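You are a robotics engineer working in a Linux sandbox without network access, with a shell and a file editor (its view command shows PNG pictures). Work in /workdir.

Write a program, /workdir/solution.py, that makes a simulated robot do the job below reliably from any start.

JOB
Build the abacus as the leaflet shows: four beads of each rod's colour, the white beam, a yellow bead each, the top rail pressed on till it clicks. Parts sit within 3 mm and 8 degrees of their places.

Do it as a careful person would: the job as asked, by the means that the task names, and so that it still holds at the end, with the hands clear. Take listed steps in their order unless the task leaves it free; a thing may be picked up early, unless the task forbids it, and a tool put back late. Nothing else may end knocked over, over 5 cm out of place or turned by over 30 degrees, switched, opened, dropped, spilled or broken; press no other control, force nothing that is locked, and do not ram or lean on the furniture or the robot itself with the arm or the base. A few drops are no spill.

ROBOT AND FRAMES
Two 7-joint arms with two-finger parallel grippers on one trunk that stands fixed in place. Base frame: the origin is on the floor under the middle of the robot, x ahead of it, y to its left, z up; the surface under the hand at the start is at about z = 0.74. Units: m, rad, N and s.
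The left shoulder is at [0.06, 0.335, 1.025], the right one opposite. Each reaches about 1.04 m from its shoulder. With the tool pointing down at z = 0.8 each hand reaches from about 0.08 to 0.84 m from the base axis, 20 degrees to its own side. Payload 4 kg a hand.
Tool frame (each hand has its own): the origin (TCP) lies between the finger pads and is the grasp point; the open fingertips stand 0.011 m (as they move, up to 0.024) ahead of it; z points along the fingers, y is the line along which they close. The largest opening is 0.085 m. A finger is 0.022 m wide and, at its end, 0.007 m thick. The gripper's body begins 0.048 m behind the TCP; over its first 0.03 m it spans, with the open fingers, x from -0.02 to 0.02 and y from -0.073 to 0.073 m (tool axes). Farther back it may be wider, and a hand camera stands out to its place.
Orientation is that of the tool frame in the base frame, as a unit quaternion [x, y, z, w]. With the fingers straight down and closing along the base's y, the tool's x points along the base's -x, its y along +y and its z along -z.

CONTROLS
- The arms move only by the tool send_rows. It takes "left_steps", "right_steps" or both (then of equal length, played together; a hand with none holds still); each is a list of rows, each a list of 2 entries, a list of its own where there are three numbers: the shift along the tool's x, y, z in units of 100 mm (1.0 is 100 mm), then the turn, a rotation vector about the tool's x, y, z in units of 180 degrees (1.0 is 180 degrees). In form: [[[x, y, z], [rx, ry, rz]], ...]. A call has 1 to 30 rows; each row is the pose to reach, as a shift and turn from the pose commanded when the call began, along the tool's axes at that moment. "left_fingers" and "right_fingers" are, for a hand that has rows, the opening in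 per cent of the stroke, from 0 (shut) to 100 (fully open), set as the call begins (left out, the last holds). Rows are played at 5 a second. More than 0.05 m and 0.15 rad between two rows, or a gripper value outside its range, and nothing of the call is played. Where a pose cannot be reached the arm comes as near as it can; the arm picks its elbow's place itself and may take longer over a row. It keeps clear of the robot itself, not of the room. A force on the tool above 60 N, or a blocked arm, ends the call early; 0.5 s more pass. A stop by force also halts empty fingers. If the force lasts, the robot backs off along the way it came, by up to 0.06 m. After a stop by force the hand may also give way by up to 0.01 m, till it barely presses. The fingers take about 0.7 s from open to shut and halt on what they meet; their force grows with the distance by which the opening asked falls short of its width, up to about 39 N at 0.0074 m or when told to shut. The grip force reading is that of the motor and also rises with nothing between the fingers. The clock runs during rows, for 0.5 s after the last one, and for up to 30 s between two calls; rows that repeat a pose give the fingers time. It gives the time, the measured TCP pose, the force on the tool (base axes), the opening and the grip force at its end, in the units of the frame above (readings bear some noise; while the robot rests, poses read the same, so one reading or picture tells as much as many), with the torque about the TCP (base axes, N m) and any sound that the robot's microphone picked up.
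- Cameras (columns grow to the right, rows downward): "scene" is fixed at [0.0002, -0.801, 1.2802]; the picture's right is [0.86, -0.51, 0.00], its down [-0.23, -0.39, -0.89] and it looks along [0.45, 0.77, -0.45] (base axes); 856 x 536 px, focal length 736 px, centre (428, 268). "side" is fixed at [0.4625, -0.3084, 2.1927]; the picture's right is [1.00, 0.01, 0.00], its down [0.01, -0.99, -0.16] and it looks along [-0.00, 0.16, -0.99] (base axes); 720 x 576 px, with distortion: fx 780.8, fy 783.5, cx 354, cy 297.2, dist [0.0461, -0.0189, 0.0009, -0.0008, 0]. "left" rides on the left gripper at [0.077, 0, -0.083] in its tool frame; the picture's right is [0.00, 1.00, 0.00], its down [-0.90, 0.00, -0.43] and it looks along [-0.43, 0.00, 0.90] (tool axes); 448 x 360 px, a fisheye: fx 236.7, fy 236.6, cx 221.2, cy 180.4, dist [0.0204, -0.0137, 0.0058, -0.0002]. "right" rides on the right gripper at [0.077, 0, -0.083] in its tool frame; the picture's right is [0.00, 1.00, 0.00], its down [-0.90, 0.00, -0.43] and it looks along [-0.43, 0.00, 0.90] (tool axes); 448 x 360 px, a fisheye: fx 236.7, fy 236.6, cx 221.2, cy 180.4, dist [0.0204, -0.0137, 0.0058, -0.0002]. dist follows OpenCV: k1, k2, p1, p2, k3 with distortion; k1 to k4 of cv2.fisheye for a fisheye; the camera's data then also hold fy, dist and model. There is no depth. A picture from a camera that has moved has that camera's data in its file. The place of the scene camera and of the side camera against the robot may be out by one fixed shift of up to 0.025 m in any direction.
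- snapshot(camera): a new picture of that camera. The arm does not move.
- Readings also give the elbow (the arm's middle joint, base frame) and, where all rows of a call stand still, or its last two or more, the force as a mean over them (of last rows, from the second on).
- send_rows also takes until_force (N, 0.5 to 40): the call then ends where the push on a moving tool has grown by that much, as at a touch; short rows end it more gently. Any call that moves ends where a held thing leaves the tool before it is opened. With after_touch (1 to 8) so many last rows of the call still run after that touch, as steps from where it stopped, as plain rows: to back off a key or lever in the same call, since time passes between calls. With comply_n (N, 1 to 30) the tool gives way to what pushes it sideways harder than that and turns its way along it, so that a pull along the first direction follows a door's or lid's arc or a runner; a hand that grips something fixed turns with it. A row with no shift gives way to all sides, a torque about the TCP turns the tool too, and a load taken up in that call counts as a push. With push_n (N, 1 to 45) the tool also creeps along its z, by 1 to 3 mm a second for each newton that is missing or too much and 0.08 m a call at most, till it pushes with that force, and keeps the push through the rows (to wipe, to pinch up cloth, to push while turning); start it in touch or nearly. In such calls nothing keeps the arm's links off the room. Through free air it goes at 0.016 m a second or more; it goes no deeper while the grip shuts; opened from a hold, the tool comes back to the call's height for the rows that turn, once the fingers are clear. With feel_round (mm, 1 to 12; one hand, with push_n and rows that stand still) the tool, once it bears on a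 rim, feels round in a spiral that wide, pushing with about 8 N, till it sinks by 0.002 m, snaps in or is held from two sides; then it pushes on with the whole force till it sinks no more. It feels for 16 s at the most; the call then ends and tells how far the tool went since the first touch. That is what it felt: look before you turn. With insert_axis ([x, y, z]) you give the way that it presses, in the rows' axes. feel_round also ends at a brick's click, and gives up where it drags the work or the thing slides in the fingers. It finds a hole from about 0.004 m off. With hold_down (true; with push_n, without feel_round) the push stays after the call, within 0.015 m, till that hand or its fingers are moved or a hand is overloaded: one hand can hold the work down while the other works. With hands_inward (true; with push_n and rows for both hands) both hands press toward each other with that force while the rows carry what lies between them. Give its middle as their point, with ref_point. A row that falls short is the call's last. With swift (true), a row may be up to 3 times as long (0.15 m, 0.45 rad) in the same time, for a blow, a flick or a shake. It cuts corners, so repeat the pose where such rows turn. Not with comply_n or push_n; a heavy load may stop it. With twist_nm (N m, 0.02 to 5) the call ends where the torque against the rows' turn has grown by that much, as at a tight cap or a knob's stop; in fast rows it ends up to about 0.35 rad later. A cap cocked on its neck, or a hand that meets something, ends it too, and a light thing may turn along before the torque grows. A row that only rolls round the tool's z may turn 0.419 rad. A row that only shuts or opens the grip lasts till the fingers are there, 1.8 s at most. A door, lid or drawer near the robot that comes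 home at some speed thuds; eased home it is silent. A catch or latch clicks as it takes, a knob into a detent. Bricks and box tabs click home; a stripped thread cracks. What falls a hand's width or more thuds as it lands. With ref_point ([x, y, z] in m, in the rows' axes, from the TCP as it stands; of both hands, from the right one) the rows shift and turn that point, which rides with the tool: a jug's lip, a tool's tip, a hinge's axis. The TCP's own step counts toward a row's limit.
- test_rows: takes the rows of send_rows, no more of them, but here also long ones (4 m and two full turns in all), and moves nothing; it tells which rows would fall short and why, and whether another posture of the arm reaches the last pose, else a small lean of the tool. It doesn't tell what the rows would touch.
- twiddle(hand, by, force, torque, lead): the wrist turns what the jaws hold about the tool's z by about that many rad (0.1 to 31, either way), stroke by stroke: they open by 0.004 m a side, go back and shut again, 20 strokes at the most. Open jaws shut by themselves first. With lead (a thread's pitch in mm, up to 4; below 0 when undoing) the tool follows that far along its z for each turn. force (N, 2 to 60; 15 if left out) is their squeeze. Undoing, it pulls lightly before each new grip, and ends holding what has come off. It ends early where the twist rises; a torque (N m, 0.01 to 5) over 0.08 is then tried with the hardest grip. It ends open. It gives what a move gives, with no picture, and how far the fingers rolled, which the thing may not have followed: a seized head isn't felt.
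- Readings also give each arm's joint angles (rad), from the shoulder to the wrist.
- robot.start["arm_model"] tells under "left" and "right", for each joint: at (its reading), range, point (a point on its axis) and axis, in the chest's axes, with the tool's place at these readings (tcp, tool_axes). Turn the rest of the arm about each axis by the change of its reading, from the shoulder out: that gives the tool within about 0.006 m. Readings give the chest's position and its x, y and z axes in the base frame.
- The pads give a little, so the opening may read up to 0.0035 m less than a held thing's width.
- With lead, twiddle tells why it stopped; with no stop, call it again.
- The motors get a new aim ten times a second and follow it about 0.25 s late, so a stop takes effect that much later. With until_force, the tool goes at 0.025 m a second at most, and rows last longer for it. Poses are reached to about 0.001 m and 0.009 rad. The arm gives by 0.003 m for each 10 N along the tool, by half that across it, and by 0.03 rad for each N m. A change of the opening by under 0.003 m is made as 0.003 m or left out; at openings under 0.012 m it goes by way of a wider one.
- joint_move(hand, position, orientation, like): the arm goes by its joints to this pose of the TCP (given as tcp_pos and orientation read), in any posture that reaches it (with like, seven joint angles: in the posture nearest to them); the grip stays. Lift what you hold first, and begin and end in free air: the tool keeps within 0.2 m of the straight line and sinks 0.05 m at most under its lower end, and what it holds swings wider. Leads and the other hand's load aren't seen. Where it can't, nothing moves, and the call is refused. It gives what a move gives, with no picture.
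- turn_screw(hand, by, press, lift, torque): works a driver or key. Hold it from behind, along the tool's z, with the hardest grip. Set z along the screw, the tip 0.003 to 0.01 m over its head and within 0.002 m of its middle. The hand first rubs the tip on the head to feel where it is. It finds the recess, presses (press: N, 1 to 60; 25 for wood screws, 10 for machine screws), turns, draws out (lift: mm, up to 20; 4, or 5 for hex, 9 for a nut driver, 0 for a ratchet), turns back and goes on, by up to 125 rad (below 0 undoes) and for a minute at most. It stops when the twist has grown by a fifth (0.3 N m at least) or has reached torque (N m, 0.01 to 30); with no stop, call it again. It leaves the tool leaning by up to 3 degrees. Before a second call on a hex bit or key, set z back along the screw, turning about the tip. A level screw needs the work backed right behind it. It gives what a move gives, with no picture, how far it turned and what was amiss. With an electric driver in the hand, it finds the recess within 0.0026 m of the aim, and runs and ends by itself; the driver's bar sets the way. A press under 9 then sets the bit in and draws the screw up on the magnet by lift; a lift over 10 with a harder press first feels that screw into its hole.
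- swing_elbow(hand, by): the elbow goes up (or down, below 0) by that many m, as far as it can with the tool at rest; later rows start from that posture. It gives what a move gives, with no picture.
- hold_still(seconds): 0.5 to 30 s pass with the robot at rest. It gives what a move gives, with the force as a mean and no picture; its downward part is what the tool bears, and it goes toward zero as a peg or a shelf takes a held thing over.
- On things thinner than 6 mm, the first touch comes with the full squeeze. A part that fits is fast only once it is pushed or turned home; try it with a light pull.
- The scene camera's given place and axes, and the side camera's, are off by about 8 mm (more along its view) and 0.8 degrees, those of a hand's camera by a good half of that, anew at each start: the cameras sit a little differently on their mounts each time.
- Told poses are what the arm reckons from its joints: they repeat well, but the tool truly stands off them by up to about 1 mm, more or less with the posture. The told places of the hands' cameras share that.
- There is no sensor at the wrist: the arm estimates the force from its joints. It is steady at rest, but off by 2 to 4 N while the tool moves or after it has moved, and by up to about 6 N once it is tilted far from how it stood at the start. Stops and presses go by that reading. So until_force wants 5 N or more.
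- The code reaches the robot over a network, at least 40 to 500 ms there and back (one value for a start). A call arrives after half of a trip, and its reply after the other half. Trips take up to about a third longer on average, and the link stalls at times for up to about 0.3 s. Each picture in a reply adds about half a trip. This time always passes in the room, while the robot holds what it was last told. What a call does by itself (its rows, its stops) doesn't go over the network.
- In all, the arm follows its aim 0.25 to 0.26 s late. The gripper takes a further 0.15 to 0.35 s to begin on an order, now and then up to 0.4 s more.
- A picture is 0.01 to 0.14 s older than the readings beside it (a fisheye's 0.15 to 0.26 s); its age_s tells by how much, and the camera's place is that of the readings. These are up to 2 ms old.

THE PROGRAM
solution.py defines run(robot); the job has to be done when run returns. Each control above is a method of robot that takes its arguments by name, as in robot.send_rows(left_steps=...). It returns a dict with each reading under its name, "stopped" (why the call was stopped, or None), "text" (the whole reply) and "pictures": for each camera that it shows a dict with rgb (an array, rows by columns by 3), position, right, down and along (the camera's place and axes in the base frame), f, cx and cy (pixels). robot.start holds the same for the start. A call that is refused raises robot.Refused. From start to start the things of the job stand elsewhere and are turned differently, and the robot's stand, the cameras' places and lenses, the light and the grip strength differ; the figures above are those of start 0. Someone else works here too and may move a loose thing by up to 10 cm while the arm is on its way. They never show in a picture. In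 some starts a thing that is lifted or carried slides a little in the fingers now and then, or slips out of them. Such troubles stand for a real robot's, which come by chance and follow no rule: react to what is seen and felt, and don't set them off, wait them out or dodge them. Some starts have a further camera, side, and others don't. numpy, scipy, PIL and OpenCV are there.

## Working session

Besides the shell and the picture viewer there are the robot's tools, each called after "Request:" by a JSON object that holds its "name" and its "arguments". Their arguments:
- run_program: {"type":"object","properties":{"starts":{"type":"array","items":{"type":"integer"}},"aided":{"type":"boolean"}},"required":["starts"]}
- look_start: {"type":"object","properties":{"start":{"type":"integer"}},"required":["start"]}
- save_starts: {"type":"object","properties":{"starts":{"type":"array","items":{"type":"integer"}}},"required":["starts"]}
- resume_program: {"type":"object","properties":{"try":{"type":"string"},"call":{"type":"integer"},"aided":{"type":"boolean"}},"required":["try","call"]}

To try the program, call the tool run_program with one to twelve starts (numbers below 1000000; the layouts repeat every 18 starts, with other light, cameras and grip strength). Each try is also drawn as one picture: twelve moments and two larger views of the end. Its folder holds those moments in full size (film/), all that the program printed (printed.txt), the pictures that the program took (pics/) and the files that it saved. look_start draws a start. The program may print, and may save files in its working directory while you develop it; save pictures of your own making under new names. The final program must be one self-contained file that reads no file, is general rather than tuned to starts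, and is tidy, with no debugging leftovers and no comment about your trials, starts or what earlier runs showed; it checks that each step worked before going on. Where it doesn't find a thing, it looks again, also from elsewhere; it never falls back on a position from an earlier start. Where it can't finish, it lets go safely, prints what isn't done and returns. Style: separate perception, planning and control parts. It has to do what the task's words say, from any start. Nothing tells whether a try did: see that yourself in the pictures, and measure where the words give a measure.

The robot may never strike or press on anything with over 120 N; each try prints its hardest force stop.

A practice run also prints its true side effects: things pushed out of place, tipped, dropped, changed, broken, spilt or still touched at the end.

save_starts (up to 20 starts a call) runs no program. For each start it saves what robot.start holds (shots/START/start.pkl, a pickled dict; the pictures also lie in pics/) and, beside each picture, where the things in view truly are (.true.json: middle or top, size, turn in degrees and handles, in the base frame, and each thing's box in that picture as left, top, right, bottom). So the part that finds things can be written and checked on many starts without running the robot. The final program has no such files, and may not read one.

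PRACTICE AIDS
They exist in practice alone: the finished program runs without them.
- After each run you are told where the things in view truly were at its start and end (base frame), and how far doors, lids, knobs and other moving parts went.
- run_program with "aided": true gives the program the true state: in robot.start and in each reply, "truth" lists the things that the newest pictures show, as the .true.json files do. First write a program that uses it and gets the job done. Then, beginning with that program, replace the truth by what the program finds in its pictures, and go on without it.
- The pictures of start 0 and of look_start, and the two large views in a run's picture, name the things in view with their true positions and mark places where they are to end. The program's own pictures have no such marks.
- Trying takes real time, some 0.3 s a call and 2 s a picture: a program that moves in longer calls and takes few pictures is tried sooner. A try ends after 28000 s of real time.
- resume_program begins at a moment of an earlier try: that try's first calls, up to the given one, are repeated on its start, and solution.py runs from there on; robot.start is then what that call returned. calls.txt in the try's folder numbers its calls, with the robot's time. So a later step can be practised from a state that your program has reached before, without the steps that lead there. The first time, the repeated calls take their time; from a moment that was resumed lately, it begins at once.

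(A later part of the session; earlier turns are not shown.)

```bash
cd /workdir && cat src/10_geometry.py src/20_models.py src/30_fit.py
```

```text
"""Builds the school abacus with two arms and their hand cameras.

Geometry    frames, convex solids and the models of the parts
Perception  finds the parts by colour and fits their outlines to the pictures
Planning    arm kinematics, clearances, grips and paths
Control     moves, grips and the steps of the leaflet, each with its check
"""
import functools
import itertools
from collections import Counter, namedtuple

import cv2
import numpy as np
from scipy import ndimage
from scipy.optimize import linprog
from scipy.spatial import ConvexHull
from scipy.spatial.transform import Rotation

# ============================================================================
# Geometry
# ============================================================================

MM = 0.001
DEG = np.pi / 180
X, Y, UP = np.eye(3)


def unit(v):
    v = np.asarray(v, float)
    return v / np.maximum(np.linalg.norm(v, axis=-1, keepdims=True), 1e-12)


def turn(rotvec):
    """The rotation matrix of a rotation vector."""
    return cv2.Rodrigues(np.asarray(rotvec, float).reshape(3, 1))[0]


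def rotvec(matrix):
    return Rotation.from_matrix(matrix).as_rotvec()


def turn_between(a, b):
    """The smallest rotation that takes direction a to direction b."""
    a, b = unit(a), unit(b)
    axis = np.cross(a, b)
    return turn(unit(axis) * np.arctan2(np.linalg.norm(axis), a @ b))


def angle_between(a, b):
    return float(np.arccos(np.clip(unit(a) @ unit(b), -1, 1)))


def frame(place=(0, 0, 0), axes=None):
    """A pose as a 4 x 4 matrix."""
    pose = np.eye(4)
    pose[:3, 3] = place
    if axes is not None:
        pose[:3, :3] = axes
    return pose


def upright(place, yaw=0.0):
    return frame(place, turn(UP * yaw))


def inverse(pose):
    return frame(-pose[:3, :3].T @ pose[:3, 3], pose[:3, :3].T)


def shifted(pose, shift):
    return frame(pose[:3, 3] + shift, pose[:3, :3])


def spun(pose, angle):
    """The pose turned about its own z."""
    return pose @ upright((0, 0, 0), angle)


def apply(pose, points):
    return np.asarray(points, float) @ pose[:3, :3].T + pose[:3, 3]


def yaw_of(pose):
    return float(np.arctan2(pose[1, 0], pose[0, 0]))


def tilt_of(pose):
    return angle_between(pose[:3, 2], UP)


def wrap(angle):
    return (angle + np.pi) % (2 * np.pi) - np.pi


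def flat_distance(a, b):
    return float(np.hypot(a[0] - b[0], a[1] - b[1]))


def offset(a, b):
    """The distance and the angle between two poses."""
    return float(np.linalg.norm(a[:3, 3] - b[:3, 3])), float(np.linalg.norm(rotvec(a[:3, :3].T @ b[:3, :3])))


def ramp(value, zero, one):
    return np.clip((value - zero) / (one - zero), 0, 1)


class Solid:
    """A convex solid of one paint. A mark is a flat patch on another solid."""

    def __init__(self, corners, paint=None, mark=False):
        self.corners = np.asarray(corners, float)
        self.paint, self.mark = paint, mark
        hull = ConvexHull(self.corners)
        self.planes, face = np.unique(hull.equations.round(7), axis=0, return_inverse=True)
        face = face.ravel()
        edges = [(face[i], face[j], *np.delete(hull.simplices[i], k))
                 for i, row in enumerate(hull.neighbors) for k, j in enumerate(row)
                 if face[i] < face[j]]
        self.edges = np.array(edges)
        self.low, self.high = self.corners.min(0), self.corners.max(0)
        self.middle = (self.low + self.high) / 2
        self.radius = np.linalg.norm(self.corners - self.middle, axis=1).max()

    def outline(self, eye, spacing):
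        """Points on the outline seen from eye, its direction there and the length each stands for.

        The spacing is an angle at the eye.
        """
        facing = self.planes[:, :3] @ eye + self.planes[:, 3] > 0
        rim = self.edges[facing[self.edges[:, 0]] != facing[self.edges[:, 1]]]
        a, b = self.corners[rim[:, 2]], self.corners[rim[:, 3]]
        span = np.linalg.norm(unit(a - eye) - unit(b - eye), axis=1) / spacing
        count = np.maximum(1, span.round().astype(int))
        edge = np.repeat(np.arange(len(rim)), count)
        part = (np.arange(len(edge)) - (np.cumsum(count) - count)[edge] + 0.5) / count[edge]
        return a[edge] + (b - a)[edge] * part[:, None], unit(b - a)[edge], (span / count)[edge]

    def moved(self, pose):
        return Solid(apply(pose, self.corners), self.paint, self.mark)

    def entry(self, eye, points, grow=0.0):
        """Where the rays from eye (0) through points (1) enter this solid; infinite where they miss it."""
        ways = points - eye
        near = np.linalg.norm(np.cross(unit(ways), self.middle - eye), axis=1) < self.radius + 2 * abs(grow)
        entry = np.full(len(points), np.inf)
        rate = ways[near] @ self.planes[:, :3].T
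        rate[np.abs(rate) < 1e-12] = 1e-12
        reach = (grow - self.planes[:, :3] @ eye - self.planes[:, 3]) / rate
        enter = np.where(rate < 0, reach, 0).max(1, initial=0)
        leave = np.where(rate > 0, reach, np.inf).min(1, initial=np.inf)
        entry[near] = np.where(enter < leave, enter, np.inf)
        return entry

    def distance(self, points):
        """The distance of points from the box round this solid."""
        return np.linalg.norm(np.maximum(np.maximum(self.low - points, points - self.high), 0), axis=-1)

    def gaps(self, poses, other):
        """A lower bound of the distance from another solid, for each of this one's poses in the other's frame."""
        axes, places = poses[:, :3, :3], poses[:, :3, 3:]
        mine = axes @ self.corners.T + places
        theirs = axes.transpose(0, 2, 1) @ (other.corners.T - places)
        return np.maximum(((other.planes[:, :3] @ mine).min(2) + other.planes[:, 3]).max(1),
                          ((self.planes[:, :3] @ theirs).min(2) + self.planes[:, 3]).max(1))


class Body:
    """A rigid thing: its solids, the solids that it carries, its pose and how far that is trusted before a fit."""

    def __init__(self, name, solids, pose, cargo=()):
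        self.name, self.solids, self.cargo = name, solids, list(cargo)
        self.expect(0.02, 0.02, 0.5, 0.5, pose)

    @property
    def place(self):
        return self.pose[:3, 3]

    @property
    def bulk(self):
        return [solid for solid in self.solids if not solid.mark] + self.cargo

    def expect_along(self, axes, shifts, turns, pose=None):
        """Sets the pose that a fit starts from, and by how much it may be out along and about the given axes."""
        self.prior = self.pose = self.pose if pose is None else pose
        self.axes, self.spread = axes, np.r_[shifts, turns]
        return self

    def expect(self, across, height, tilt, yaw, pose=None):
        return self.expect_along(np.eye(3), (across, across, height), (tilt, tilt, yaw), pose)

    def hides(self, eye, points, grow=0.0):
        back = inverse(self.pose)
        eye, points = apply(back, eye), apply(back, points)
        return np.any([solid.entry(eye, points, grow) < 1 for solid in self.bulk], axis=0)


def lowest(solids, pose):
    """The height of the lowest corner of solids at that pose."""
    return min(apply(pose, solid.corners)[:, 2].min() for solid in solids)


def clearance(solids, poses, bodies, enough=0.02):
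    """How far the solids keep from the bodies at each of the poses; more than enough is not told apart."""
    poses = np.asarray(poses)
    least = np.full(len(poses), enough)
    for body in bodies:
        local = inverse(body.pose) @ poses
        for solid in solids:
            middles = local[:, :3, :3] @ solid.middle + local[:, :3, 3]
            for other in body.bulk:
                near = other.distance(middles) - solid.radius < least
                if near.any():
                    least[near] = np.minimum(least[near], solid.gaps(local[near], other))
    return least


def box(low, high, paint=None):
    return Solid(np.array(list(itertools.product(*zip(low, high)))) * MM, paint)


def lathe(x, y, profile, paint=None, sides=32, mark=False):
    """A solid of revolution about the upright through (x, y); the profile lists (radius, z) in mm."""
    angles = np.arange(sides) * 2 * np.pi / sides
    fill = 2 / (1 + np.cos(np.pi / sides))
    return Solid(np.array([(x + r * fill * np.cos(a), y + r * fill * np.sin(a), z)
                           for r, z in profile for a in angles]) * MM, paint, mark)


def spot(x, y, z, radius, paint):
    return lathe(x, y, [(radius, z - 0.01), (radius, z + 0.01)], paint, mark=True)


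# The robot's hand, in its tool frame. Solids are given in mm.

STROKE = 0.085
FINGERS_DOWN = np.diag([-1.0, 1.0, -1.0])
PALM = box((-20, -35, -90), (20, 35, -60))
HAND_BACK = [box((-20, -35, -78), (20, 35, -48)), lathe(0, 0, [(41, -140), (41, -95), (36, -78)], sides=12),
             lathe(0, 0, [(47, -360), (47, -140)], sides=12), box((35, -18, -122), (107, 18, -75)),
             box((30, -47, -182), (93, 47, -146)), box((-63, -22, -128), (-35, 22, -87))]


def fingertip(opening):
    """How far the fingertips stand ahead of the tool's origin at that opening."""
    return np.sqrt(0.0575 ** 2 - (opening / 2 - 0.0066) ** 2) - 0.033


@functools.lru_cache(maxsize=64)
def finger_solids(opening):
    half, tip = opening / 2 / MM, fingertip(opening) / MM
    pad = (11, half, tip), (11, half + 7, tip), (11, half, tip - 38), (11, half + 14, tip - 38)
    links = ((20, half + 1, tip - 39), (20, half + 13, tip - 39), (14, half + 31, tip - 46),
             (20, 6, -76), (15, 70, -72), (15, 70, -90))
    return [Solid(np.array([(face * x, side * y, z) for x, y, z in profile for face in (-1, 1)]) * MM)
            for profile in (pad, links) for side in (-1, 1)]


def hand_solids(opening):
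    return finger_solids(round(opening, 4)) + HAND_BACK


# The room and the kit. A loose part's origin is its middle; that of the other things is on the table.

TABLE_Z = 0.74
TABLE_AREA = (0.16, 1.08), (-0.7, 0.7)
TABLE = [box((0, -1500, -100), (1500, 1500, 0))]
WALL = [box((-500, 0, 0), (1500, 100, 2500))]
BOARD_THICKNESS = 8 * MM
BOARD = [box((-150, -125, 2), (150, 125, 8), "board")]
LEAFLET_LEAN = 31 * DEG
LEAFLET = [box((0, -210, 0), (2, 210, 297), "white")]

PLATE_TOP, POST_TOP, ROD_TOP, RAIL_TOP = 25.5 * MM, 114 * MM, 167 * MM, 175 * MM
RODS, DOWELS, DOT_SIDE = (-45, 0, 45), (-88, 88), -29
ROD_COLOURS = ("red", "blue", "green")
BEAD_COLOURS = ROD_COLOURS + ("yellow",)
BEADS_PER_ROD = 4
BAR_LENGTH = 202 * MM

Kind = namedtuple("Kind", "solids width height")
KINDS = {colour: Kind([lathe(0, 0, [(9.5, -9), (18, -4), (18, 4), (9.5, 9)], colour), spot(0, 0, 4, 18, "edge"),
                       spot(0, 0, 9, 4.2, "hole"), spot(0, 0, -9, 4.2, "hole")], 36 * MM, 18 * MM)
         for colour in BEAD_COLOURS}
KINDS["beam"] = Kind([box((-101, -13, -6), (101, 13, 5.9)), box((-101, -13, 5.9), (101, 13, 6), "white")]
                     + [spot(x, 0, 6, 3.5 if x in RODS else 5.5, "hole") for x in RODS + DOWELS], 26 * MM, 12 * MM)
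KINDS["rail"] = Kind([box((-100.8, -12.8, -8.8), (100.8, 12.8, 8.8), "wood"),
                      Solid(box((-100.8, -12.8, 8.8), (100.8, 12.8, 8.82)).corners, "edge", mark=True)],
                     26 * MM, 18 * MM)


def part(name, pose):
    return Body(name, KINDS[name].solids, pose)


def is_bead(name):
    return name in BEAD_COLOURS


def base_solids(dots=()):
    solids = [box((-104.8, -39.8, 3), (104.8, 39.8, 25), "wood")]
    for x in DOWELS:
        solids += [box((x - 10.7, -12.7, 25), (x + 10.7, 12.7, 113.8), "wood"),
                   lathe(x, 0, [(5, 113.8), (5, 166), (3.5, 168)], "wood", 20)]
    solids += [lathe(x, 0, [(3, 25), (3, 164.5), (2, 166.5)], "edge", 16) for x in RODS]
    return solids + [spot(x, DOT_SIDE, 25, 6.7, colour) for x, colour in zip(RODS, dots)]


Step = namedtuple("Step", "name seat title")


def leaflet_steps(dots):
    """The parts in the leaflet's order, each with its seat in the base's frame."""
    bead, beam, rail = (KINDS[name].height for name in ("yellow", "beam", "rail"))
    rods = {colour: RODS[dots.index(colour)] * MM for colour in ROD_COLOURS}
    steps = [Step(colour, frame((x, 0, PLATE_TOP + (level + 0.5) * bead)), f"{colour} bead {level + 1}")
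             for colour, x in rods.items() for level in range(BEADS_PER_ROD)]
    steps.append(Step("beam", frame((0, 0, POST_TOP + beam / 2)), "white beam"))
    steps += [Step("yellow", frame((x, 0, POST_TOP + beam + bead / 2)), f"yellow bead on the {colour} rod")
              for colour, x in rods.items()]
    return steps + [Step("rail", frame((0, 0, RAIL_TOP - rail / 2)), "top rail")]


# ============================================================================
# Perception
# ============================================================================

FISHEYE_CIRCLE = 1.04
GAMMA = 2.2
OUTLINE_STEP = 2.0
MOUNT_SPREAD = np.array([5 * MM] * 3 + [0.6 * DEG] * 3)
TOLD_SPREAD = np.array([0.5 * MM] * 3 + [0.1 * DEG] * 3)


class Mount:
    """How a camera truly sits against its told place, in its own axes."""

    def __init__(self):
        self.pose = np.eye(4)


class View:
    """One picture of a hand's fisheye camera, with the tool's pose and the fingers' opening at that time."""

    def __init__(self, picture, mount, tool, opening):
        self.rgb = np.asarray(picture["rgb"], np.float32)
        self.light = (self.rgb / 255) ** GAMMA
        self.height, self.width = self.rgb.shape[:2]
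        axes = np.array([picture["right"], picture["down"], picture["along"]], float).T
        self.told = frame(picture["position"], Rotation.from_matrix(axes).as_matrix())
        self.mount, self.error = mount, np.eye(4)
        self.hand = Body("hand", finger_solids(round(opening, 4)) + [PALM], tool)
        self.focal = np.array([picture["f"], picture["fy"]], float)
        self.centre = np.array([picture["cx"], picture["cy"]], float)
        self.dist = np.array(picture["dist"], float)
        self.paints = classify(self.rgb)

    @property
    def pose(self):
        return self.told @ self.mount.pose @ self.error

    @property
    def eye(self):
        return self.pose[:3, 3]

    def lens(self, points):
        """Pixels of points given in the camera's axes."""
        x, y, z = points[..., 0], points[..., 1], points[..., 2]
        k = self.dist
        r = np.maximum(np.hypot(x, y), 1e-9)
        t = np.minimum(np.arctan2(r, z), 1.5)
        scale = t * (1 + t ** 2 * (k[0] + t ** 2 * (k[1] + t ** 2 * (k[2] + t ** 2 * k[3])))) / r
        return np.stack([x * scale, y * scale], -1) * self.focal + self.centre

    def project(self, points):
        return self.lens(apply(inverse(self.pose), points))

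    def sees(self, points, margin=4):
        """Which points are in the picture and not behind the camera's own hand."""
        pixels = self.project(points)
        seen = np.all((pixels > margin) & (pixels < np.array([self.width, self.height]) - 1 - margin), axis=1)
        seen &= np.linalg.norm((pixels - self.centre) / (self.focal - margin), axis=1) < FISHEYE_CIRCLE
        seen[seen] = ~self.hand.hides(self.eye, points[seen], 2 * MM)
        return seen


def classify(rgb):
    """Maps that rise by about 1 from a paint's surroundings to the paint itself."""
    smooth = cv2.GaussianBlur(rgb, (0, 0), 0.7)
    hue, sat, value = cv2.split(cv2.cvtColor(smooth / 255, cv2.COLOR_RGB2HSV))
    hue = np.where(hue > 300, hue - 360, hue)
    table = ramp(hue, 38, 48) * ramp(hue, 185, 175) * ramp(sat, 0.36, 0.3) * ramp(sat, 0.03, 0.06)
    bare = value[(table > 0.5) & (value > 0.25)]
    value = value / (np.median(bare) if len(bare) > 2000 else 0.5)
    lit = ramp(value, 0.15, 0.3)
    paints = {
        "red": ramp(hue, -25, -15) * ramp(hue, 13, 9) * ramp(sat, 0.35, 0.5) * ramp(value, 0.25, 0.4),
        "yellow": ramp(hue, 34, 39) * ramp(hue, 62, 55) * ramp(sat, 0.5, 0.66) * lit,
        "green": ramp(hue, 80, 100) * ramp(hue, 170, 155) * ramp(sat, 0.27, 0.38) * lit,
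        "blue": ramp(hue, 208, 215) * ramp(hue, 255, 245) * ramp(sat, 0.34, 0.47) * lit,
        "brown": (ramp(hue, -15, 0) * ramp(hue, 40, 30) * ramp(sat, 0.12, 0.22) * ramp(sat, 0.8, 0.7)
                  * ramp(value - (28 - hue).clip(0, 10) * 0.06, 0.95, 0.75) * ramp(value, 0.1, 0.2)),
        "board": (ramp(hue, 23, 27) * ramp(hue, 47, 42) * ramp(sat, 0.25, 0.32) * ramp(sat, 0.68, 0.62)
                  * ramp(value, 0.6, 0.8)),
        "table": table * ramp(value, 0.35, 0.5),
        "paper": ramp(value * (1 - sat), 0.8, 1.3),
        "white": np.log(smooth[..., 2] + 10) / 0.3,
        "hole": -np.log(smooth.max(2) + 10) / 0.4,
    }
    paints["wood"] = 0.7 * paints["brown"] - np.log(smooth[..., 1] + 10) / 0.7
    return {name: share.astype(np.float32) for name, share in paints.items()}


def sample(image, pixels):
    """The image's values at any array of pixels."""
    flat = np.ascontiguousarray(pixels, np.float32).reshape(-1, 2)
    rows = -(-len(flat) // 1024)
    grid = np.zeros((max(rows, 1) * 1024, 2), np.float32)
    grid[:len(flat)] = flat
    values = cv2.remap(image, grid.reshape(-1, 1024, 2), None, cv2.INTER_LINEAR, borderMode=cv2.BORDER_REPLICATE)
    return values.reshape((-1,) + image.shape[2:])[:len(flat)].reshape(pixels.shape[:-1] + image.shape[2:])


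class Trace:
    """Where the outline of a body is found in one view, within reach pixels of where it should be."""

    def __init__(self, view, body, others, reach):
        self.view, self.body = view, body
        self._lay_out(others)
        if len(self.points):
            self._search(reach)

    def _lay_out(self, others):
        """Spreads points along the outline, but not where it is hidden or has the same paint behind it."""
        view, body = self.view, self.body
        eye = apply(inverse(body.pose), view.eye)
        rows = []
        for index, solid in enumerate(body.solids):
            if solid.paint:
                points, ways, lengths = solid.outline(eye, OUTLINE_STEP / view.focal[0])
                outward = np.cross(ways, points - eye)
                outward *= np.sign(np.sum(outward * (points - solid.middle), axis=1))[:, None]
                rows.append(np.c_[points, unit(outward), ways, lengths, np.full(len(points), index)])
        rows = np.concatenate(rows)
        rows = rows[view.sees(apply(body.pose, rows[:, :3]))]
        paints = np.array([solid.paint or "" for solid in body.solids])
        for other in [body] + [other for other in others if other is not body]:
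            into = inverse(other.pose) @ body.pose
            for index, solid in enumerate(other.solids + other.cargo):
                if len(rows) and not solid.mark:
                    owner = rows[:, 10].astype(int)
                    entry = solid.entry(apply(into, eye), apply(into, rows[:, :3]), -0.1 * MM if other is body else MM)
                    lost = (entry < 1) | (np.isfinite(entry) & (paints[owner] == solid.paint))
                    rows = rows[~lost | ((owner == index) & (other is body))]
        self.points, self.lengths, self.solid = rows[:, :3], rows[:, 9], rows[:, 10].astype(int)
        self.pixels, outer, ahead = (view.project(apply(body.pose, self.points + 0.1 * MM * step))
                                     for step in (0, rows[:, 3:6], rows[:, 6:9]))
        self.normals = unit(ahead - self.pixels)[:, ::-1] * [1, -1]
        self.normals *= np.sign(np.sum(self.normals * (outer - self.pixels), axis=1))[:, None]
        self.offsets, self.strengths = np.zeros(len(rows)), np.zeros(len(rows))

    def _search(self, reach):
        """Looks across the outline, in half pixels, for a change where the paint ends, sharper than a highlight's."""
        margin = 6
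        steps = np.arange(-round(2 * reach) - margin, round(2 * reach) + margin + 1) * 0.5
        lines = self.pixels[:, None] + self.normals[:, None] * steps[:, None]
        beside = (self.normals[:, ::-1] * [1, -1])[:, None]
        colour = sum(sample(self.view.light, lines + k * beside) for k in (-1, 0, 1)) / 3
        colour *= 255 / GAMMA * (colour.mean(axis=(1, 2), keepdims=True) + 0.005) ** (1 / GAMMA - 1)
        share = np.zeros(lines.shape[:2], np.float32)
        for index in np.unique(self.solid):
            mine = self.solid == index
            paint = self.body.solids[index].paint
            share[mine] = -0.09 * steps if paint == "edge" else sample(self.view.paints[paint], lines[mine])

        def at(values, step):
            return values[:, margin + step:values.shape[1] - margin + step]

        change = np.linalg.norm(at(colour, 1) - at(colour, -1), axis=2)
        sharp = ramp(change / (np.linalg.norm(at(colour, 5) - at(colour, -5), axis=2) + 1e-6), 0.23, 0.31)
        leaving = (np.maximum(at(share, -3), at(share, -6)) - at(share, 3)).clip(0, 1)
        steps = steps[margin:-margin]
        peak = np.zeros(change.shape, bool)
        peak[:, 1:-1] = (change[:, 1:-1] >= change[:, :-2]) & (change[:, 1:-1] > change[:, 2:])
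        strength = peak * ramp(change, 3, 14) * sharp * leaving
        best = (strength * np.sqrt(change) * np.exp(-0.5 * (steps / reach) ** 2)).argmax(1).clip(1, len(steps) - 2)
        row = np.arange(len(best))
        before, top, after = change[row, best - 1], change[row, best], change[row, best + 1]
        between = 0.25 * (before - after) / np.minimum(before - 2 * top + after, -1e-6)
        self.offsets = steps[best] + between.clip(-0.25, 0.25)
        self.strengths = strength[row, best]

    def equations(self):
        """The pixel residuals, and their slopes for the body's and for the camera's six freedoms."""
        camera = self.view.pose
        world = apply(self.body.pose, self.points)
        local = apply(inverse(camera), world)
        pixels = self.view.lens(local)
        slope = np.stack([np.sum((self.view.lens(local + step) - pixels) * self.normals, axis=1)
                          for step in np.eye(3) * 1e-6], 1) / 1e-6
        outer = slope @ camera[:3, :3].T
        residual = np.sum((pixels - self.pixels) * self.normals, axis=1) - self.offsets
        return (residual, np.c_[outer, np.cross(world - self.body.place, outer)],
                -np.c_[slope, np.cross(local, slope)])

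    def match(self):
        """The length of outline in pixels that should show, and the length that does."""
        found = (self.strengths > 0.15) & (np.abs(self.offsets) < 1.0)
        return OUTLINE_STEP * np.array([self.lengths.sum(), self.lengths[found].sum()])


def fit(bodies, views, others=(), reaches=(6, 4, 2.5, 1.5, 1.5), calibrate=False):
    """Moves the bodies till their outlines lie on the pictures' edges.

    With calibrate, the cameras' mounts and the small error of each told place are fitted too.
    """
    mounts = list({id(view.mount): view.mount for view in views}.values()) if calibrate else []
    unknowns = list(bodies) + mounts + (list(views) if calibrate else [])
    slot = {id(thing): np.arange(6 * i, 6 * i + 6) for i, thing in enumerate(unknowns)}
    screens = list(bodies) + list(others)
    for reach in reaches:
        traces = [Trace(view, body, screens, reach) for view in views for body in bodies]
        traces = [trace for trace in traces if trace.strengths.sum() > 2]
        for _ in range(3):
            normal, pull = np.zeros((6 * len(unknowns),) * 2), np.zeros(6 * len(unknowns))

            def add(index, slopes, residual, weight):
                normal[np.ix_(index, index)] += slopes.T @ (slopes * weight[:, None])
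                pull[index] -= slopes.T @ (residual * weight)

            def hold(thing, shift, spin, spread, axes=np.eye(3)):
                slopes = np.kron(np.eye(2), axes.T)
                add(slot[id(thing)], slopes, slopes @ np.r_[shift, rotvec(spin)], 1 / spread ** 2)

            for trace in traces:
                residual, of_body, of_camera = trace.equations()
                weight = trace.strengths * trace.lengths / (1 + (residual / (0.3 * reach)) ** 2)
                if calibrate:
                    index = np.r_[slot[id(trace.body)], slot[id(trace.view.mount)], slot[id(trace.view)]]
                    add(index, np.c_[of_body, of_camera, of_camera], residual, weight)
                else:
                    add(slot[id(trace.body)], of_body, residual, weight)
            for body in bodies:
                hold(body, body.place - body.prior[:3, 3], body.pose[:3, :3] @ body.prior[:3, :3].T,
                     body.spread, body.axes)
            for mount in mounts:
                hold(mount, mount.pose[:3, 3], mount.pose[:3, :3], MOUNT_SPREAD)
            for view in views if calibrate else ():
                hold(view, view.error[:3, 3], view.error[:3, :3], TOLD_SPREAD)
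            step = np.linalg.solve(normal, pull)
            for body in bodies:
                shift, spin = step[slot[id(body)]].reshape(2, 3)
                body.pose = frame(body.place + shift, turn(spin) @ body.pose[:3, :3])
            for mount in mounts:
                shift, spin = step[slot[id(mount)]].reshape(2, 3)
                mount.pose = mount.pose @ frame(shift, turn(spin))
            for view in views if calibrate else ():
                shift, spin = step[slot[id(view)]].reshape(2, 3)
                view.error = view.error @ frame(shift, turn(spin))


def match(body, views, others=()):
    """How many pixels of a body's outline should show in the views, and the share of them that does."""
    due, found = sum((Trace(view, body, others, 2.0).match() for view in views), np.zeros(2))
    return due, found / max(due, 1.0)
```

```bash
cd /workdir && cat src/40_search.py src/50_scene.py
```

```text
class Floorplan:
    """The views laid onto one level of the room, cell by cell."""

    def __init__(self, views, z, area, cell, hiders=()):
        (x0, x1), (y0, y1) = area
        self.z, self.cell = z, cell
        self.xs, self.ys = np.arange(x0, x1, cell), np.arange(y0, y1, cell)
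        self.shape = len(self.xs), len(self.ys)
        points = np.stack([*np.meshgrid(self.xs, self.ys, indexing="ij"), np.full(self.shape, z)], -1).reshape(-1, 3)
        self.layers = []
        for view in views:
            steep = -unit(points - view.eye)[:, 2]
            seen = steep > 0.4
            seen[seen] = view.sees(points[seen])
            for body in hiders:
                seen[seen] = ~body.hides(view.eye, points[seen], 2 * MM)
            self.layers.append((view, view.project(points), (seen * steep ** 4).reshape(self.shape)))
        self.weight = sum(weight for _, _, weight in self.layers)
        self.seen = (self.weight > 0).astype(np.float32)

    def paint(self, name):
        total = sum(sample(view.paints[name], pixels).reshape(self.shape) * weight
                    for view, pixels, weight in self.layers)
        return (total / np.maximum(self.weight, 1e-9)).astype(np.float32)

    def peaks(self, name, pattern, size, yaws, count, apart):
        """The best (contrast, place, yaw) of a pattern that gives the masks of a thing and of its surroundings."""
        paint = self.paint(name)
        steps = np.arange(-int(size / self.cell), int(size / self.cell) + 1) * self.cell
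        dx, dy = np.meshgrid(steps, steps, indexing="ij")
        scores = []
        for yaw in yaws:
            means, shown = [], True
            for mask in pattern(dx * np.cos(yaw) + dy * np.sin(yaw), dy * np.cos(yaw) - dx * np.sin(yaw)):
                kernel = (mask / mask.sum()).astype(np.float32)
                total, share = (cv2.filter2D(image, -1, kernel, borderType=cv2.BORDER_CONSTANT)
                                for image in (paint, self.seen))
                means.append(total / np.maximum(share, 0.01))
                shown = shown & (share > 0.5)
            scores.append(np.where(shown, means[0] - means[1], 0))
        best, which = np.max(scores, 0), np.argmax(scores, 0)
        found = []
        while len(found) < count and best.max() > 0.2:
            i, j = np.unravel_index(best.argmax(), self.shape)
            found.append((best[i, j], np.array([self.xs[i], self.ys[j], self.z]), yaws[which[i, j]]))
            best[np.hypot(*np.meshgrid(self.xs - self.xs[i], self.ys - self.ys[j], indexing="ij")) < apart] = 0
        return found


HALF_TURN = np.arange(-90, 90, 4) * DEG


def rectangle(length, width, rim):
    def pattern(x, y):
        out = np.maximum(np.abs(x) - length / 2, np.abs(y) - width / 2)
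        return out < -2 * MM, (out > 4 * MM) & (out < 4 * MM + rim)
    return pattern


def disc(x, y):
    r = np.hypot(x, y)
    return (r > 6 * MM) & (r < 16 * MM), (r > 25 * MM) & (r < 33 * MM)


def leaflet_foot(x, y):
    return ((x > 0) & (x < 0.014) & (np.abs(y) < 0.21),
            (x > -0.02) & (x < 0.014) & (np.abs(y) < 0.24) & ((x < -0.004) | (np.abs(y) > 0.215)))


def around(place, radius):
    return (place[0] - radius, place[0] + radius), (place[1] - radius, place[1] + radius)


def showing(body, views, others=(), count=5):
    """The views that show most of a body."""
    probes = apply(body.pose, np.concatenate([solid.corners[::max(1, len(solid.corners) // 12)]
                                              for solid in body.bulk]))
    rated = []
    for view in views:
        seen = view.sees(probes)
        for other in others:
            if other is not body and seen.any():
                seen[seen] = ~other.hides(view.eye, probes[seen])
        if seen.mean() > 0.25:
            rated.append((seen.mean() / np.linalg.norm(view.eye - body.place), view))
    return [view for _, view in sorted(rated, key=lambda pair: -pair[0])[:count]]


def fit_and_rate(body, views, others, reaches):
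    """Fits a body and gives the share of its outline that the views bear out."""
    fit([body], views, others, reaches)
    due, share = match(body, views, others)
    return share if due > 30 else 0.0


def best_fitted(guesses, views, others, least, reaches=(10, 7, 4, 2.5, 1.5)):
    """The guess that the pictures bear out best once it is fitted, if any does well enough."""
    rated = [(fit_and_rate(body, showing(body, views, others), others, reaches), body) for body in guesses]
    share, body = max(rated, key=lambda pair: pair[0], default=(0, None))
    return body if share >= least else None


def read_dots(base, views, others):
    """The colours of the three dots by the rods, and how clearly the faintest of them shows."""
    colours, clearness = [], []
    for x in RODS:
        point = apply(base.pose, np.array([[x * MM, DOT_SIDE * MM, PLATE_TOP + MM]]))
        shares = [[sample(view.paints[colour], view.project(point))[0] for colour in ROD_COLOURS] for view in views
                  if view.sees(point)[0] and not any(body.hides(view.eye, point)[0] for body in [base, *others])]
        shares = np.mean(shares, axis=0) if shares else np.zeros(3)
        colours.append(ROD_COLOURS[shares.argmax()])
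        clearness.append(shares.max())
    return tuple(colours), min(clearness) if len(set(colours)) == 3 else 0.0


def find_base(views, cargo, others):
    """The base and the colours of its rods; None if it does not show."""
    plan = Floorplan(views, TABLE_Z + PLATE_TOP, TABLE_AREA, 4 * MM, others)
    for _, place, yaw in plan.peaks("brown", rectangle(0.21, 0.08, 0.02), 0.14, HALF_TURN, 6, 0.04):
        for half_turn in (0, np.pi):
            guess = Body("base", base_solids(), upright(place - UP * PLATE_TOP, yaw + half_turn), cargo)
            base = best_fitted([guess.expect(0.02, 2 * MM, 0.2 * DEG, 0.2)], views, others, 0.4, (12, 9, 6, 4, 2.5, 2))
            if base:
                dots, clearness = read_dots(base, views, others)
                if clearness > 0.3:
                    return base, dots
    return None


def find_leaflet(views):
    plan = Floorplan(views, TABLE_Z + 5 * MM, ((0.6, 1.1), TABLE_AREA[1]), 4 * MM)
    lean = frame(axes=turn(Y * LEAFLET_LEAN))
    guesses = [Body("leaflet", LEAFLET, upright(place, yaw) @ lean).expect(0.02, 2 * MM, 0.5 * DEG, 0.1)
               for _, place, yaw in plan.peaks("paper", leaflet_foot, 0.25, np.arange(-30, 31, 2) * DEG, 4, 0.05)]
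    return best_fitted(guesses, views, (), 0.3)


def find_boards(views, others):
    plan = Floorplan(views, TABLE_Z + BOARD_THICKNESS, TABLE_AREA, 6 * MM, others)
    boards = []
    for contrast, place, yaw in plan.peaks("board", rectangle(0.3, 0.25, 0.02), 0.23, HALF_TURN, 2, 0.25):
        if contrast > 0.35:
            board = Body("board", BOARD, upright(place - UP * BOARD_THICKNESS, yaw))
            fit([board.expect(0.01, 0.1 * MM, 0.01 * DEG, 0.1)], showing(board, views), others, (10, 7, 4, 2.5, 1.5))
            boards.append(board)
    return boards


def find_table_edge(views):
    """The y of the table's left edge, or None."""
    plan = Floorplan(views, TABLE_Z, ((0.3, 0.7), (0.4, 0.9)), 5 * MM)
    table = ndimage.uniform_filter(plan.paint("table"), 3) > 0.5
    ends = [plan.ys[np.flatnonzero(row)[-1]] for row in table if row.any()]
    return float(np.median(ends)) if len(ends) > 10 else None


def find_bar(name, views, others, area=TABLE_AREA):
    """The beam or the rail where it lies, or None."""
    kind = KINDS[name]
    plan = Floorplan(views, TABLE_Z + 4 * MM + kind.height, area, 3 * MM, others)
    peaks = plan.peaks("paper" if name == "beam" else "brown", rectangle(BAR_LENGTH, kind.width, 0.012),
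                       0.125, HALF_TURN, 4, 0.06)
    guesses = [part(name, upright(place - UP * kind.height / 2, yaw)).expect(0.015, 5 * MM, 1.5 * DEG, 0.1)
               for _, place, yaw in peaks]
    return best_fitted(guesses, views, others, 0.55)


def settle_bead(bead, views, others):
    """Fits a bead as lying flat, and as leaning each way where that does not suit the pictures."""
    share = fit_and_rate(bead.expect(8 * MM, 5 * MM, 15 * DEG, 0.01), views, others, (7, 4, 2.5, 1.5))
    trials, place = [(share, bead.pose)], bead.place
    if share < 0.75 or tilt_of(bead.pose) > 6 * DEG:
        leans = [(30, way) for way in range(0, 360, 60)] + [(85, way) for way in range(0, 180, 45)]
        for lean, way in leans:
            if lean < 45 or max(share for share, _ in trials) < 0.6:
                axes = turn(turn(UP * way * DEG) @ X * lean * DEG)
                bead.expect(8 * MM, 5 * MM, 15 * DEG, 15 * DEG, frame(place, axes))
                trials.append((fit_and_rate(bead, views, others, (5, 3, 2, 1.5)), bead.pose))
    share, bead.pose = max(trials, key=lambda pair: pair[0])
    return share


def find_beads(views, others, known, area=TABLE_AREA):
    """The loose beads that the views show, besides the known ones."""
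    plan = Floorplan(views, TABLE_Z + 0.014, area, 3 * MM, others)
    found = []

    def is_new(place, apart):
        return all(bead.name != colour or np.linalg.norm(bead.place - place) > apart for bead in known + found)

    for colour in BEAD_COLOURS:
        for contrast, place, _ in plan.peaks(colour, disc, 0.035, [0.0], 7, 0.028):
            if contrast > 0.3 and is_new(place, 0.018):
                bead = part(colour, frame(place))
                if (settle_bead(bead, showing(bead, views, others, 4), others) > 0.45
                        and TABLE_Z + 4 * MM < bead.place[2] < TABLE_Z + 0.06 and is_new(bead.place, 0.015)):
                    found.append(bead)
    return found


def find_in_hand(held, view, others):
    """Fits a part to the picture of the hand that holds it; gives the share of its outline that shows.

    The pads leave it free to slide along their faces and to pivot between them.
    """
    start, axes = held.pose, view.hand.pose[:3, :3]
    pivot, roll = (20 * DEG, 3 * DEG) if is_bead(held.name) else (5 * DEG, 0.1 * DEG)
    trials = []
    for slide, sink, swing in ((0, 0, 0), (1, 0, 0), (-1, 0, 0), (0, 1, 0), (0, 0, 1), (0, 0, -1),
                               (2, 0, 0), (-2, 0, 0), (0, 0, 2), (0, 0, -2)):
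        guess = frame(start[:3, 3] + axes @ [slide, 0, sink] * 6 * MM, turn(axes[:, 1] * swing * pivot) @ start[:3, :3])
        held.expect_along(axes, np.array([4, 1, 3]) * MM, (roll, 0.4 * pivot, roll), guess)
        share = fit_and_rate(held, [view], others, (8, 5, 3, 2, 1.5, 1.5))
        distance, angle = offset(start, held.pose)
        trials.append((share - 2 * distance - 0.03 * angle / pivot, share, held.pose))
        if share > 0.95:
            break
    _, share, held.pose = max(trials, key=lambda trial: trial[0])
    return share


def bead_shows(bead, view, others):
    """The share of a bead's top that has its colour in the view, where nothing else could lend it that colour."""
    rings = [(r * np.cos(a), r * np.sin(a), 4) for r in range(7, 17) for a in np.arange(0, 2 * np.pi, 2 / r)]
    points = apply(bead.pose, np.array(rings) * MM)
    points = points[view.sees(points)]
    for other in others:
        eye, local = apply(inverse(other.pose), view.eye), apply(inverse(other.pose), points)
        clear = np.ones(len(points), bool)
        for solid in other.solids + other.cargo:
            alike = solid.paint == bead.name
            clear &= solid.entry(eye, local, 2.5 * MM if alike else MM) > (1e9 if alike else 1)
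        points = points[clear]
    return float(np.mean(sample(view.paints[bead.name], view.project(points)) > 0.5)) if len(points) > 25 else 0.0


def on_table(pose):
    return upright((*pose[:2, 3], TABLE_Z), yaw_of(pose))


def upside_up(body):
    """Gives a part that is the same both ways up the pose in which its z points upward; a bead gets no spin."""
    axis = body.pose[:3, 2] * np.sign(body.pose[2, 2])
    if is_bead(body.name):
        body.pose = frame(body.place, turn_between(UP, axis))
    elif body.pose[2, 2] < 0:
        body.pose = body.pose @ frame(axes=turn(X * np.pi))
    return body


def lying_pose(body, boards):
    """The pose in which the table and the boards bear a part that lies at this place and yaw."""
    kind = KINDS[body.name]
    level = upright(body.place * [1, 1, 0], yaw_of(body.pose))
    length, width = (0.013, 0.013) if is_bead(body.name) else (BAR_LENGTH, kind.width)
    foot = np.array(list(itertools.product(np.linspace(-length, length, 41), np.linspace(-width, width, 14), [0]))) / 2
    floor = np.full(len(foot), TABLE_Z)
    for board in boards:
        on_board = np.abs(apply(inverse(board.pose) @ level, foot)[:, :2]) < board.solids[0].high[:2]
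        floor[on_board.all(axis=1)] = TABLE_Z + BOARD_THICKNESS
    z, along, across = linprog([1, 0, 0], -np.c_[np.ones(len(foot)), foot[:, :2]], -floor, bounds=(None, None)).x
    normal = unit([-along, -across, 1])
    return level @ frame(UP * (z + kind.height / 2 / normal[2]), turn_between(UP, normal))


class Scene:
    """What is known of the table, kept up to date from the hands' pictures."""

    NEAREST_WALL = 0.55

    def __init__(self):
        self.table = Body("table", TABLE, frame(UP * TABLE_Z))
        self.wall = Body("wall", WALL, frame(Y * self.NEAREST_WALL))
        self.base = self.leaflet = self.dots = None
        self.boards, self.loose, self.built = [], [], []

    @property
    def standing(self):
        return [body for body in (self.base, self.leaflet) if body]

    @property
    def floors(self):
        return [self.table] + self.boards

    def obstacles(self, but=None):
        return [body for body in self.standing + [self.wall] + self.loose if body is not but]

    def parts(self, name):
        return [body for body in self.loose if body.name == name]

    def seated(self, step):
        return part(step.name, self.base.pose @ step.seat)

    def place_base(self, views):
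        """Searches the views for the base; tells whether it was found."""
        found = find_base(views, self.base.cargo if self.base else [], [self.leaflet] if self.leaflet else [])
        if found is None or self.dots not in (None, found[1]):
            return False
        if self.base is None:
            self.dots = found[1]
            self.base = Body("base", base_solids(self.dots), found[0].pose)
        self.base.pose = found[0].pose
        return True

    def place_room(self, views):
        self.leaflet = find_leaflet(views) or self.leaflet
        edge = find_table_edge(views)
        if edge:
            self.wall.pose = frame(Y * max(edge, self.NEAREST_WALL))

    def calibrate(self, views):
        """Fits the cameras' mounts to the base and the beads, which all views must show in the same places."""
        beads = [bead.expect(6 * MM, 6 * MM, 10 * DEG, 0.01) for bead in find_beads(views, self.standing, [])]
        self.base.expect(6 * MM, 0.2 * MM, 0.1 * DEG, 2 * DEG, on_table(self.base.pose))
        fit([self.base] + beads, views, self.standing[1:], (7, 5, 3, 2, 1.5, 1.5), calibrate=True)

    def take_stock(self, views):
        """Finds the boards and all loose parts anew."""
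        self.boards = find_boards(views, self.standing) or self.boards
        self.loose = []
        self._discover(views, TABLE_AREA, ("beam", "rail"))

    def _discover(self, views, area, bars):
        for name in bars:
            bar = None if name in self.built else find_bar(name, views, self.standing, area)
            if bar:
                self.loose.append(self._rested(bar, views))
        self.loose += [self._rested(bead, views) for bead in find_beads(views, self.standing, self.loose, area)]

    def _rested(self, body, views):
        """Fits a part as it would lie on the table and the boards, if that suits the pictures."""
        free = upside_up(body).pose
        if is_bead(body.name) and tilt_of(free) > 8 * DEG:
            return body
        views = showing(body, views, self.standing, 3)
        least = match(body, views, self.standing)[1] - 0.2
        for _ in range(2):
            body.expect(3 * MM, 0.02 * MM, 0.01 * DEG, 2 * DEG, lying_pose(body, self.boards))
            share = fit_and_rate(body, views, self.standing, (3, 2, 1.5))
        if share < least or abs(body.place[2] - free[2, 3]) > 5 * MM:
            body.pose = free
        return upside_up(body)

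    def check_base(self, view, others=()):
        """Refits the base to one view: True if it shows in its place, False if it does not, None if out of sight."""
        base, before = self.base, self.base.pose
        others = [*others, *self.standing[1:]]
        if match(base, [view], others)[0] < 300:
            return None
        base.expect(2 * MM, 0.3 * MM, 0.1 * DEG, 0.5 * DEG, on_table(before))
        if fit_and_rate(base, [view], others, (3, 2, 1.5)) > 0.5:
            return True
        base.pose = before
        return False

    def still_there(self, body, view):
        """Whether a close view shows a loose part where it was; refits it in its own plane."""
        before = body.pose
        body.expect_along(before[:3, :3], np.array([2, 2, 0.05]) * MM, np.array([0.05, 0.05, 1]) * DEG)
        share = fit_and_rate(body, [view], self.obstacles(body), (7, 4, 2.5, 1.5))
        return share > 0.4 and offset(before, body.pose)[0] < 4 * MM

    def review(self, views, place, radius, held=()):
        """Brings the parts round a place up to date: refits them, drops those that are gone and adds new ones."""
        for board in self.boards:
            if flat_distance(board.place, place) < 0.2 + radius:
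                fit([board.expect(MM, 0.1 * MM, 0.01 * DEG, 0.3 * DEG)], views, self.obstacles(), (3, 2, 1.5))
        for body in list(self.loose):
            extent = 0 if is_bead(body.name) else BAR_LENGTH / 2
            others = self.obstacles(body) + list(held)
            if flat_distance(body.place, place) < radius + extent and showing(body, views[-1:], others):
                tilt = 8 * DEG if is_bead(body.name) else 2 * DEG
                fit([body.expect(5 * MM, 2 * MM, tilt, 3 * DEG)], views, others, (6, 4, 2.5, 1.5))
                if match(body, views[-1:], others)[1] > 0.5:
                    self._rested(body, views)
                else:
                    self.loose.remove(body)
        missing = [name for name in ("beam", "rail") if not self.parts(name) and name not in [h.name for h in held]]
        self._discover(views[-1:], around(place, radius + 0.1), missing)

    def shows_seated(self, step, view):
        """Whether the view shows the step's part in its seat."""
        body = self.seated(step)
        if is_bead(step.name):
            return bead_shows(body, view, [self.base] + self.loose) > 0.4
        share = fit_and_rate(body.expect(MM, MM, 0.5 * DEG, 0.5 * DEG), [view], [self.base], (2.5, 1.5))
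        distance, angle = offset(body.pose, body.prior)
        return share > 0.5 and distance < 3 * MM and angle < 4 * DEG

    def build_in(self, step):
        self.base.cargo += [solid.moved(step.seat) for solid in KINDS[step.name].solids if not solid.mark]
        self.built.append(step.name)
```

```bash
cd /workdir && cat dev/dev.py dev/lib.py dev/brief.py dev/build.sh; ls runs/011_start4; cat runs/011_start4/printed.txt
```

```text
# ---- development only ----
import pickle, time, traceback
np.set_printoptions(precision=3, suppress=True, linewidth=200)
LOG = []; DBG = open('debug.txt', 'w'); _print = print
def dbg(*a): _print(*a, file=DBG, flush=True)
def print(*a): _print(*a); dbg('##', *a)
class Recorder:
    def __init__(s, robot): s.robot, s.start, s.Refused, s.n = robot, robot.start, robot.Refused, 0; LOG.append(('start', {}, robot.start))
    def __getattr__(s, name):
        def call(**kw):
            r = getattr(s.robot, name)(**kw); s.n += 1; LOG.append((name, kw, r))
            if name != 'snapshot':
                h = kw.get('hand') or ('left' if 'left_steps' in kw else 'right')
                dbg(f'[{s.n}]', name, h, len(kw.get(h + '_steps', ())), {k: v for k, v in kw.items() if k.endswith(('fingers', 'force', '_n'))}, 't', r['clock'], r[h + '_tcp_pos'], 'q', np.round(r[h + '_joint angles'], 2).tolist(), 'ey', r[h + '_elbow'][1], 'w', r[h + '_width'], 'F', r[h + '_force'],
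                    [l[:90] for l in r['text'].split('\n') if not l.startswith(('left', 'right', 'chest', 'clock', 'stops so'))])
            else:
                dbg(f'[{s.n}] snap', kw['camera']); sc = BUILDER[0].scene
                if sc.base: STATES[s.n] = dict(dots=sc.dots, wall=sc.wall.pose, base=sc.base.pose, leaflet=sc.leaflet and sc.leaflet.pose, built=len(sc.built), boards=[b.pose for b in sc.boards], loose=[(b.name, b.pose) for b in sc.loose], mounts={h.name: h.mount.pose for h in BUILDER[0].hands}, holds={h.name: (h.held, h.hold) for h in BUILDER[0].hands})
            return r
        return call
def _pose(p): return f'{(p[:3, 3] / MM).round(1)} yaw {yaw_of(p) / DEG:.1f} tilt {tilt_of(p) / DEG:.1f}'
def _after(owner, name, say):
    old = getattr(owner, name) if not isinstance(owner, dict) else owner[name]
    def new(*a, **k):
        t = time.process_time(); r = old(*a, **k); dbg('   ', name, f'{time.process_time() - t:.1f}s', say(r, *a)); return r
    if isinstance(owner, dict): owner[name] = new
    else: setattr(owner, name, new)
_after(Scene, 'take_stock', lambda r, s, v: ''.join(f'\n      {b.name} {_pose(b.pose)}' for b in s.standing + [s.wall] + s.boards + s.loose))
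_after(Scene, 'calibrate', lambda r, s, v: [((m.pose[:3, 3] / MM).round(1), (rotvec(m.pose[:3, :3]) / DEG).round(2)) for m in {id(x.mount): x.mount for x in v}.values()])
_after(Scene, 'check_base', lambda r, s, v, o=(): f'{r} {_pose(s.base.pose)} {np.round(match(s.base, [v], list(o) + s.standing[1:]), 2)}')
_after(Scene, 'review', lambda r, s, v, p, *a: f'n={len(s.loose)} ' + '; '.join(f'{b.name} {_pose(b.pose)}' for b in s.loose if flat_distance(b.place, p) < 0.02))
_after(Scene, 'shows_seated', lambda r, s, st, v: f'{st.title} {r} {np.round(bead_shows(part(st.name, s.base.pose @ st.seat), v, [s.base] + s.loose) if is_bead(st.name) else match(part(st.name, s.base.pose @ st.seat), [v], [s.base]), 2)}')
_after(globals(), 'find_in_hand', lambda r, b, v, o: f'{r:.2f} {(apply(inverse(v.hand.pose), b.place) / MM).round(1)} axis {(v.hand.pose[:3, :3].T @ b.pose[:3, 2] / DEG).round(1)[:2]} {_pose(b.pose)}')
_after(Builder, 'choose_grip', lambda g, *a: f'{g.hand.name} cost {g.cost:.2f} open {g.opening:.3f} {g.body.name} {_pose(g.body.pose)} yaw/lean {np.round(np.hstack(yaw_and_lean(g.tool)) / DEG)} hold {(inverse(g.tool) @ g.body.pose)[:3, 3].round(4) / MM} {((inverse(g.tool) @ g.body.pose)[:2, 2] / DEG).round()}')
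_after(Builder, 'line_up', lambda p, *a: p and f'cost {p.cost:.2f} lift {p.lift / MM:.0f} yaw/lean {np.round(np.hstack(yaw_and_lean(p.tool)) / DEG)}')
_after(Scene, 'still_there', lambda r, s, b, v: f'{r} {_pose(b.pose)} {np.round(match(b, [v], s.obstacles(b)), 2)}')
_after(Planner, 'resting', lambda p, *a: p is not None and _pose(p))
BUILDER = []; STATES = {}; _init = Builder.__init__
def _new_init(self, robot): _init(self, robot); BUILDER.append(self)
Builder.__init__ = _new_init
_run = run
def run(robot):
    try: _run(Recorder(robot))
    except Exception: dbg(traceback.format_exc()); raise
    finally:
        for _, _, r in LOG[1:]:
            for p in r.get('pictures', {}).values(): p['rgb'] = None
        pickle.dump(LOG, open('log.pkl', 'wb')); pickle.dump(STATES, open('states.pkl', 'wb'))
import pickle,glob,json,time,sys
for _f in sorted(glob.glob('/workdir/src/[1-8]*.py')): exec(compile(open(_f).read(),_f,'exec'))
np.set_printoptions(precision=2,suppress=True,linewidth=200)
def overlay(view,bodies,others=(),S=3,reach=2.0,crop=None):
    im=cv2.resize(view.rgb[...,::-1].clip(0,255).astype('uint8'),None,fx=S,fy=S,interpolation=cv2.INTER_CUBIC)
    for b in bodies:
        t=Trace(view,b,list(bodies)+list(others),reach)
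        for p,n,o,s in zip(t.pixels,t.normals,t.offsets,t.strengths):
            q=(p+0.5)*S-0.5
            cv2.circle(im,tuple(np.round(q*16).astype(int)),14,(0,255,0) if s>0.15 and abs(o)<1 else ((0,200,255) if s>0.15 else (255,0,255)),-1,cv2.LINE_AA,4)
    if crop: im=im[crop[1]*S:crop[3]*S,crop[0]*S:crop[2]*S]
    return im
def tile(ims,n,path='/workdir/dev/a.png'):
    h=max(i.shape[0] for i in ims);w=max(i.shape[1] for i in ims)
    ims=[np.pad(i,((0,h-i.shape[0]),(0,w-i.shape[1]),(0,0))) for i in ims]
    while len(ims)%n: ims.append(np.zeros_like(ims[0]))
    cv2.imwrite(path,np.vstack([np.hstack(ims[i:i+n]) for i in range(0,len(ims),n)]))
def truth(start):
    th={}
    for f in glob.glob(f'/workdir/shots/{start%18}/pics/*.true.json'):
        for t in json.load(open(f))['things']: th[(t['name'],tuple(t['centre']))]=t
    return list(th.values())
import re,os
class Run:
    """Views of a recorded run by call number."""
    def __init__(s,name):
        s.dir=glob.glob(f'/workdir/runs/{name}*')[0]; s.log=pickle.load(open(s.dir+'/log.pkl','rb')); s.start=s.log[0][2]
        s.text=open(s.dir+'/debug.txt').read(); s.mounts={'left':Mount(),'right':Mount()}
        if os.path.exists(s.dir+'/states.pkl'): s.states=pickle.load(open(s.dir+'/states.pkl','rb'))
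        else: s.states={}
        m=re.search(r'calibrate \S+ (.*)',s.text)
        if m:
            for h,(p,r) in zip(('left','right'),eval(m.group(1),{'array':np.array})): s.mounts[h].pose=frame(p*MM,turn(r*DEG))
        if s.states:
            for h,p in s.states[max(s.states)]['mounts'].items(): s.mounts[h].pose=p
        files=[f for f in sorted(glob.glob(s.dir+'/pics/*.png'),key=lambda f:int(os.path.basename(f).split('_')[0])) if not os.path.basename(f).startswith('000')]
        s.snaps=[i for i,l in enumerate(s.log) if l[0]=='snapshot']; s.files=dict(zip(s.snaps,files))
    def view(s,n):
        h=s.log[n][1]['camera']; pic=dict(s.log[n][2]['pictures'][h]); pic['rgb']=cv2.imread(s.files[n])[...,::-1]
        r=next(l[2] for l in s.log[n::-1] if h+'_tcp_pos' in l[2])
        return View(pic,s.mounts[h],frame(r[h+'_tcp_pos'],Rotation.from_quat(r[h+'_orientation']).as_matrix()),max(0,r[h+'_width']))
    def scene(s,n):
        st=s.states[max(k for k in s.states if k<=n)]; sc=Scene(); sc.dots=st['dots']; sc.wall.pose=st['wall']
        sc.base=Body('base',base_solids(sc.dots),st['base']); sc.leaflet=st['leaflet'] is not None and Body('leaflet',LEAFLET,st['leaflet']) or None
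        for step in leaflet_steps(sc.dots)[:st['built']]: sc.build_in(step)
        sc.boards=[Body('board',BOARD,p) for p in st['boards']]; sc.loose=[part(n,p) for n,p in st['loose']]
        return sc
def crop_at(view,point,w=40,h=40):
    u,v=view.project(np.array([point]))[0].round().astype(int); u=np.clip(u,w,view.width-w); v=np.clip(v,h,view.height-h); return (u-w,v-h,u+w,v+h)
import sys,re,glob
f=glob.glob(f'/workdir/runs/{sys.argv[1]}*/debug.txt')[0]; pat=sys.argv[2] if len(sys.argv)>2 else r'##|swing|False|shows_seated|resting'
n=''
for l in open(f):
    m=re.match(r'\[(\d+)\]',l)
    if m: n=m.group(1)
    if re.search(pat,l): print((l if m else f'({n})'+l[2:] if l.startswith('  ') else f'({n}) '+l).rstrip()[:int(sys.argv[3]) if len(sys.argv)>3 else 200])
#!/bin/sh
cd /workdir; cat src/[1-8]*.py > solution.py
for f in "$@"; do cat dev/$f.py >> solution.py; done
python -c "import ast;ast.parse(open('solution.py').read())"; wc -l solution.py
calls.txt
debug.txt
film
film.png
log.pkl
pics
printed.txt
solution.py
states.pkl
white beam: it slipped out of the right hand.
white beam: none that a hand can grip is known, looking again.
top rail: it slipped out of the right hand.
top rail: none that a hand can grip is known, looking again.
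top rail: none that a hand can grip is known, looking again.
Giving up: none is found that a hand can grip.
Not done: top rail.
```

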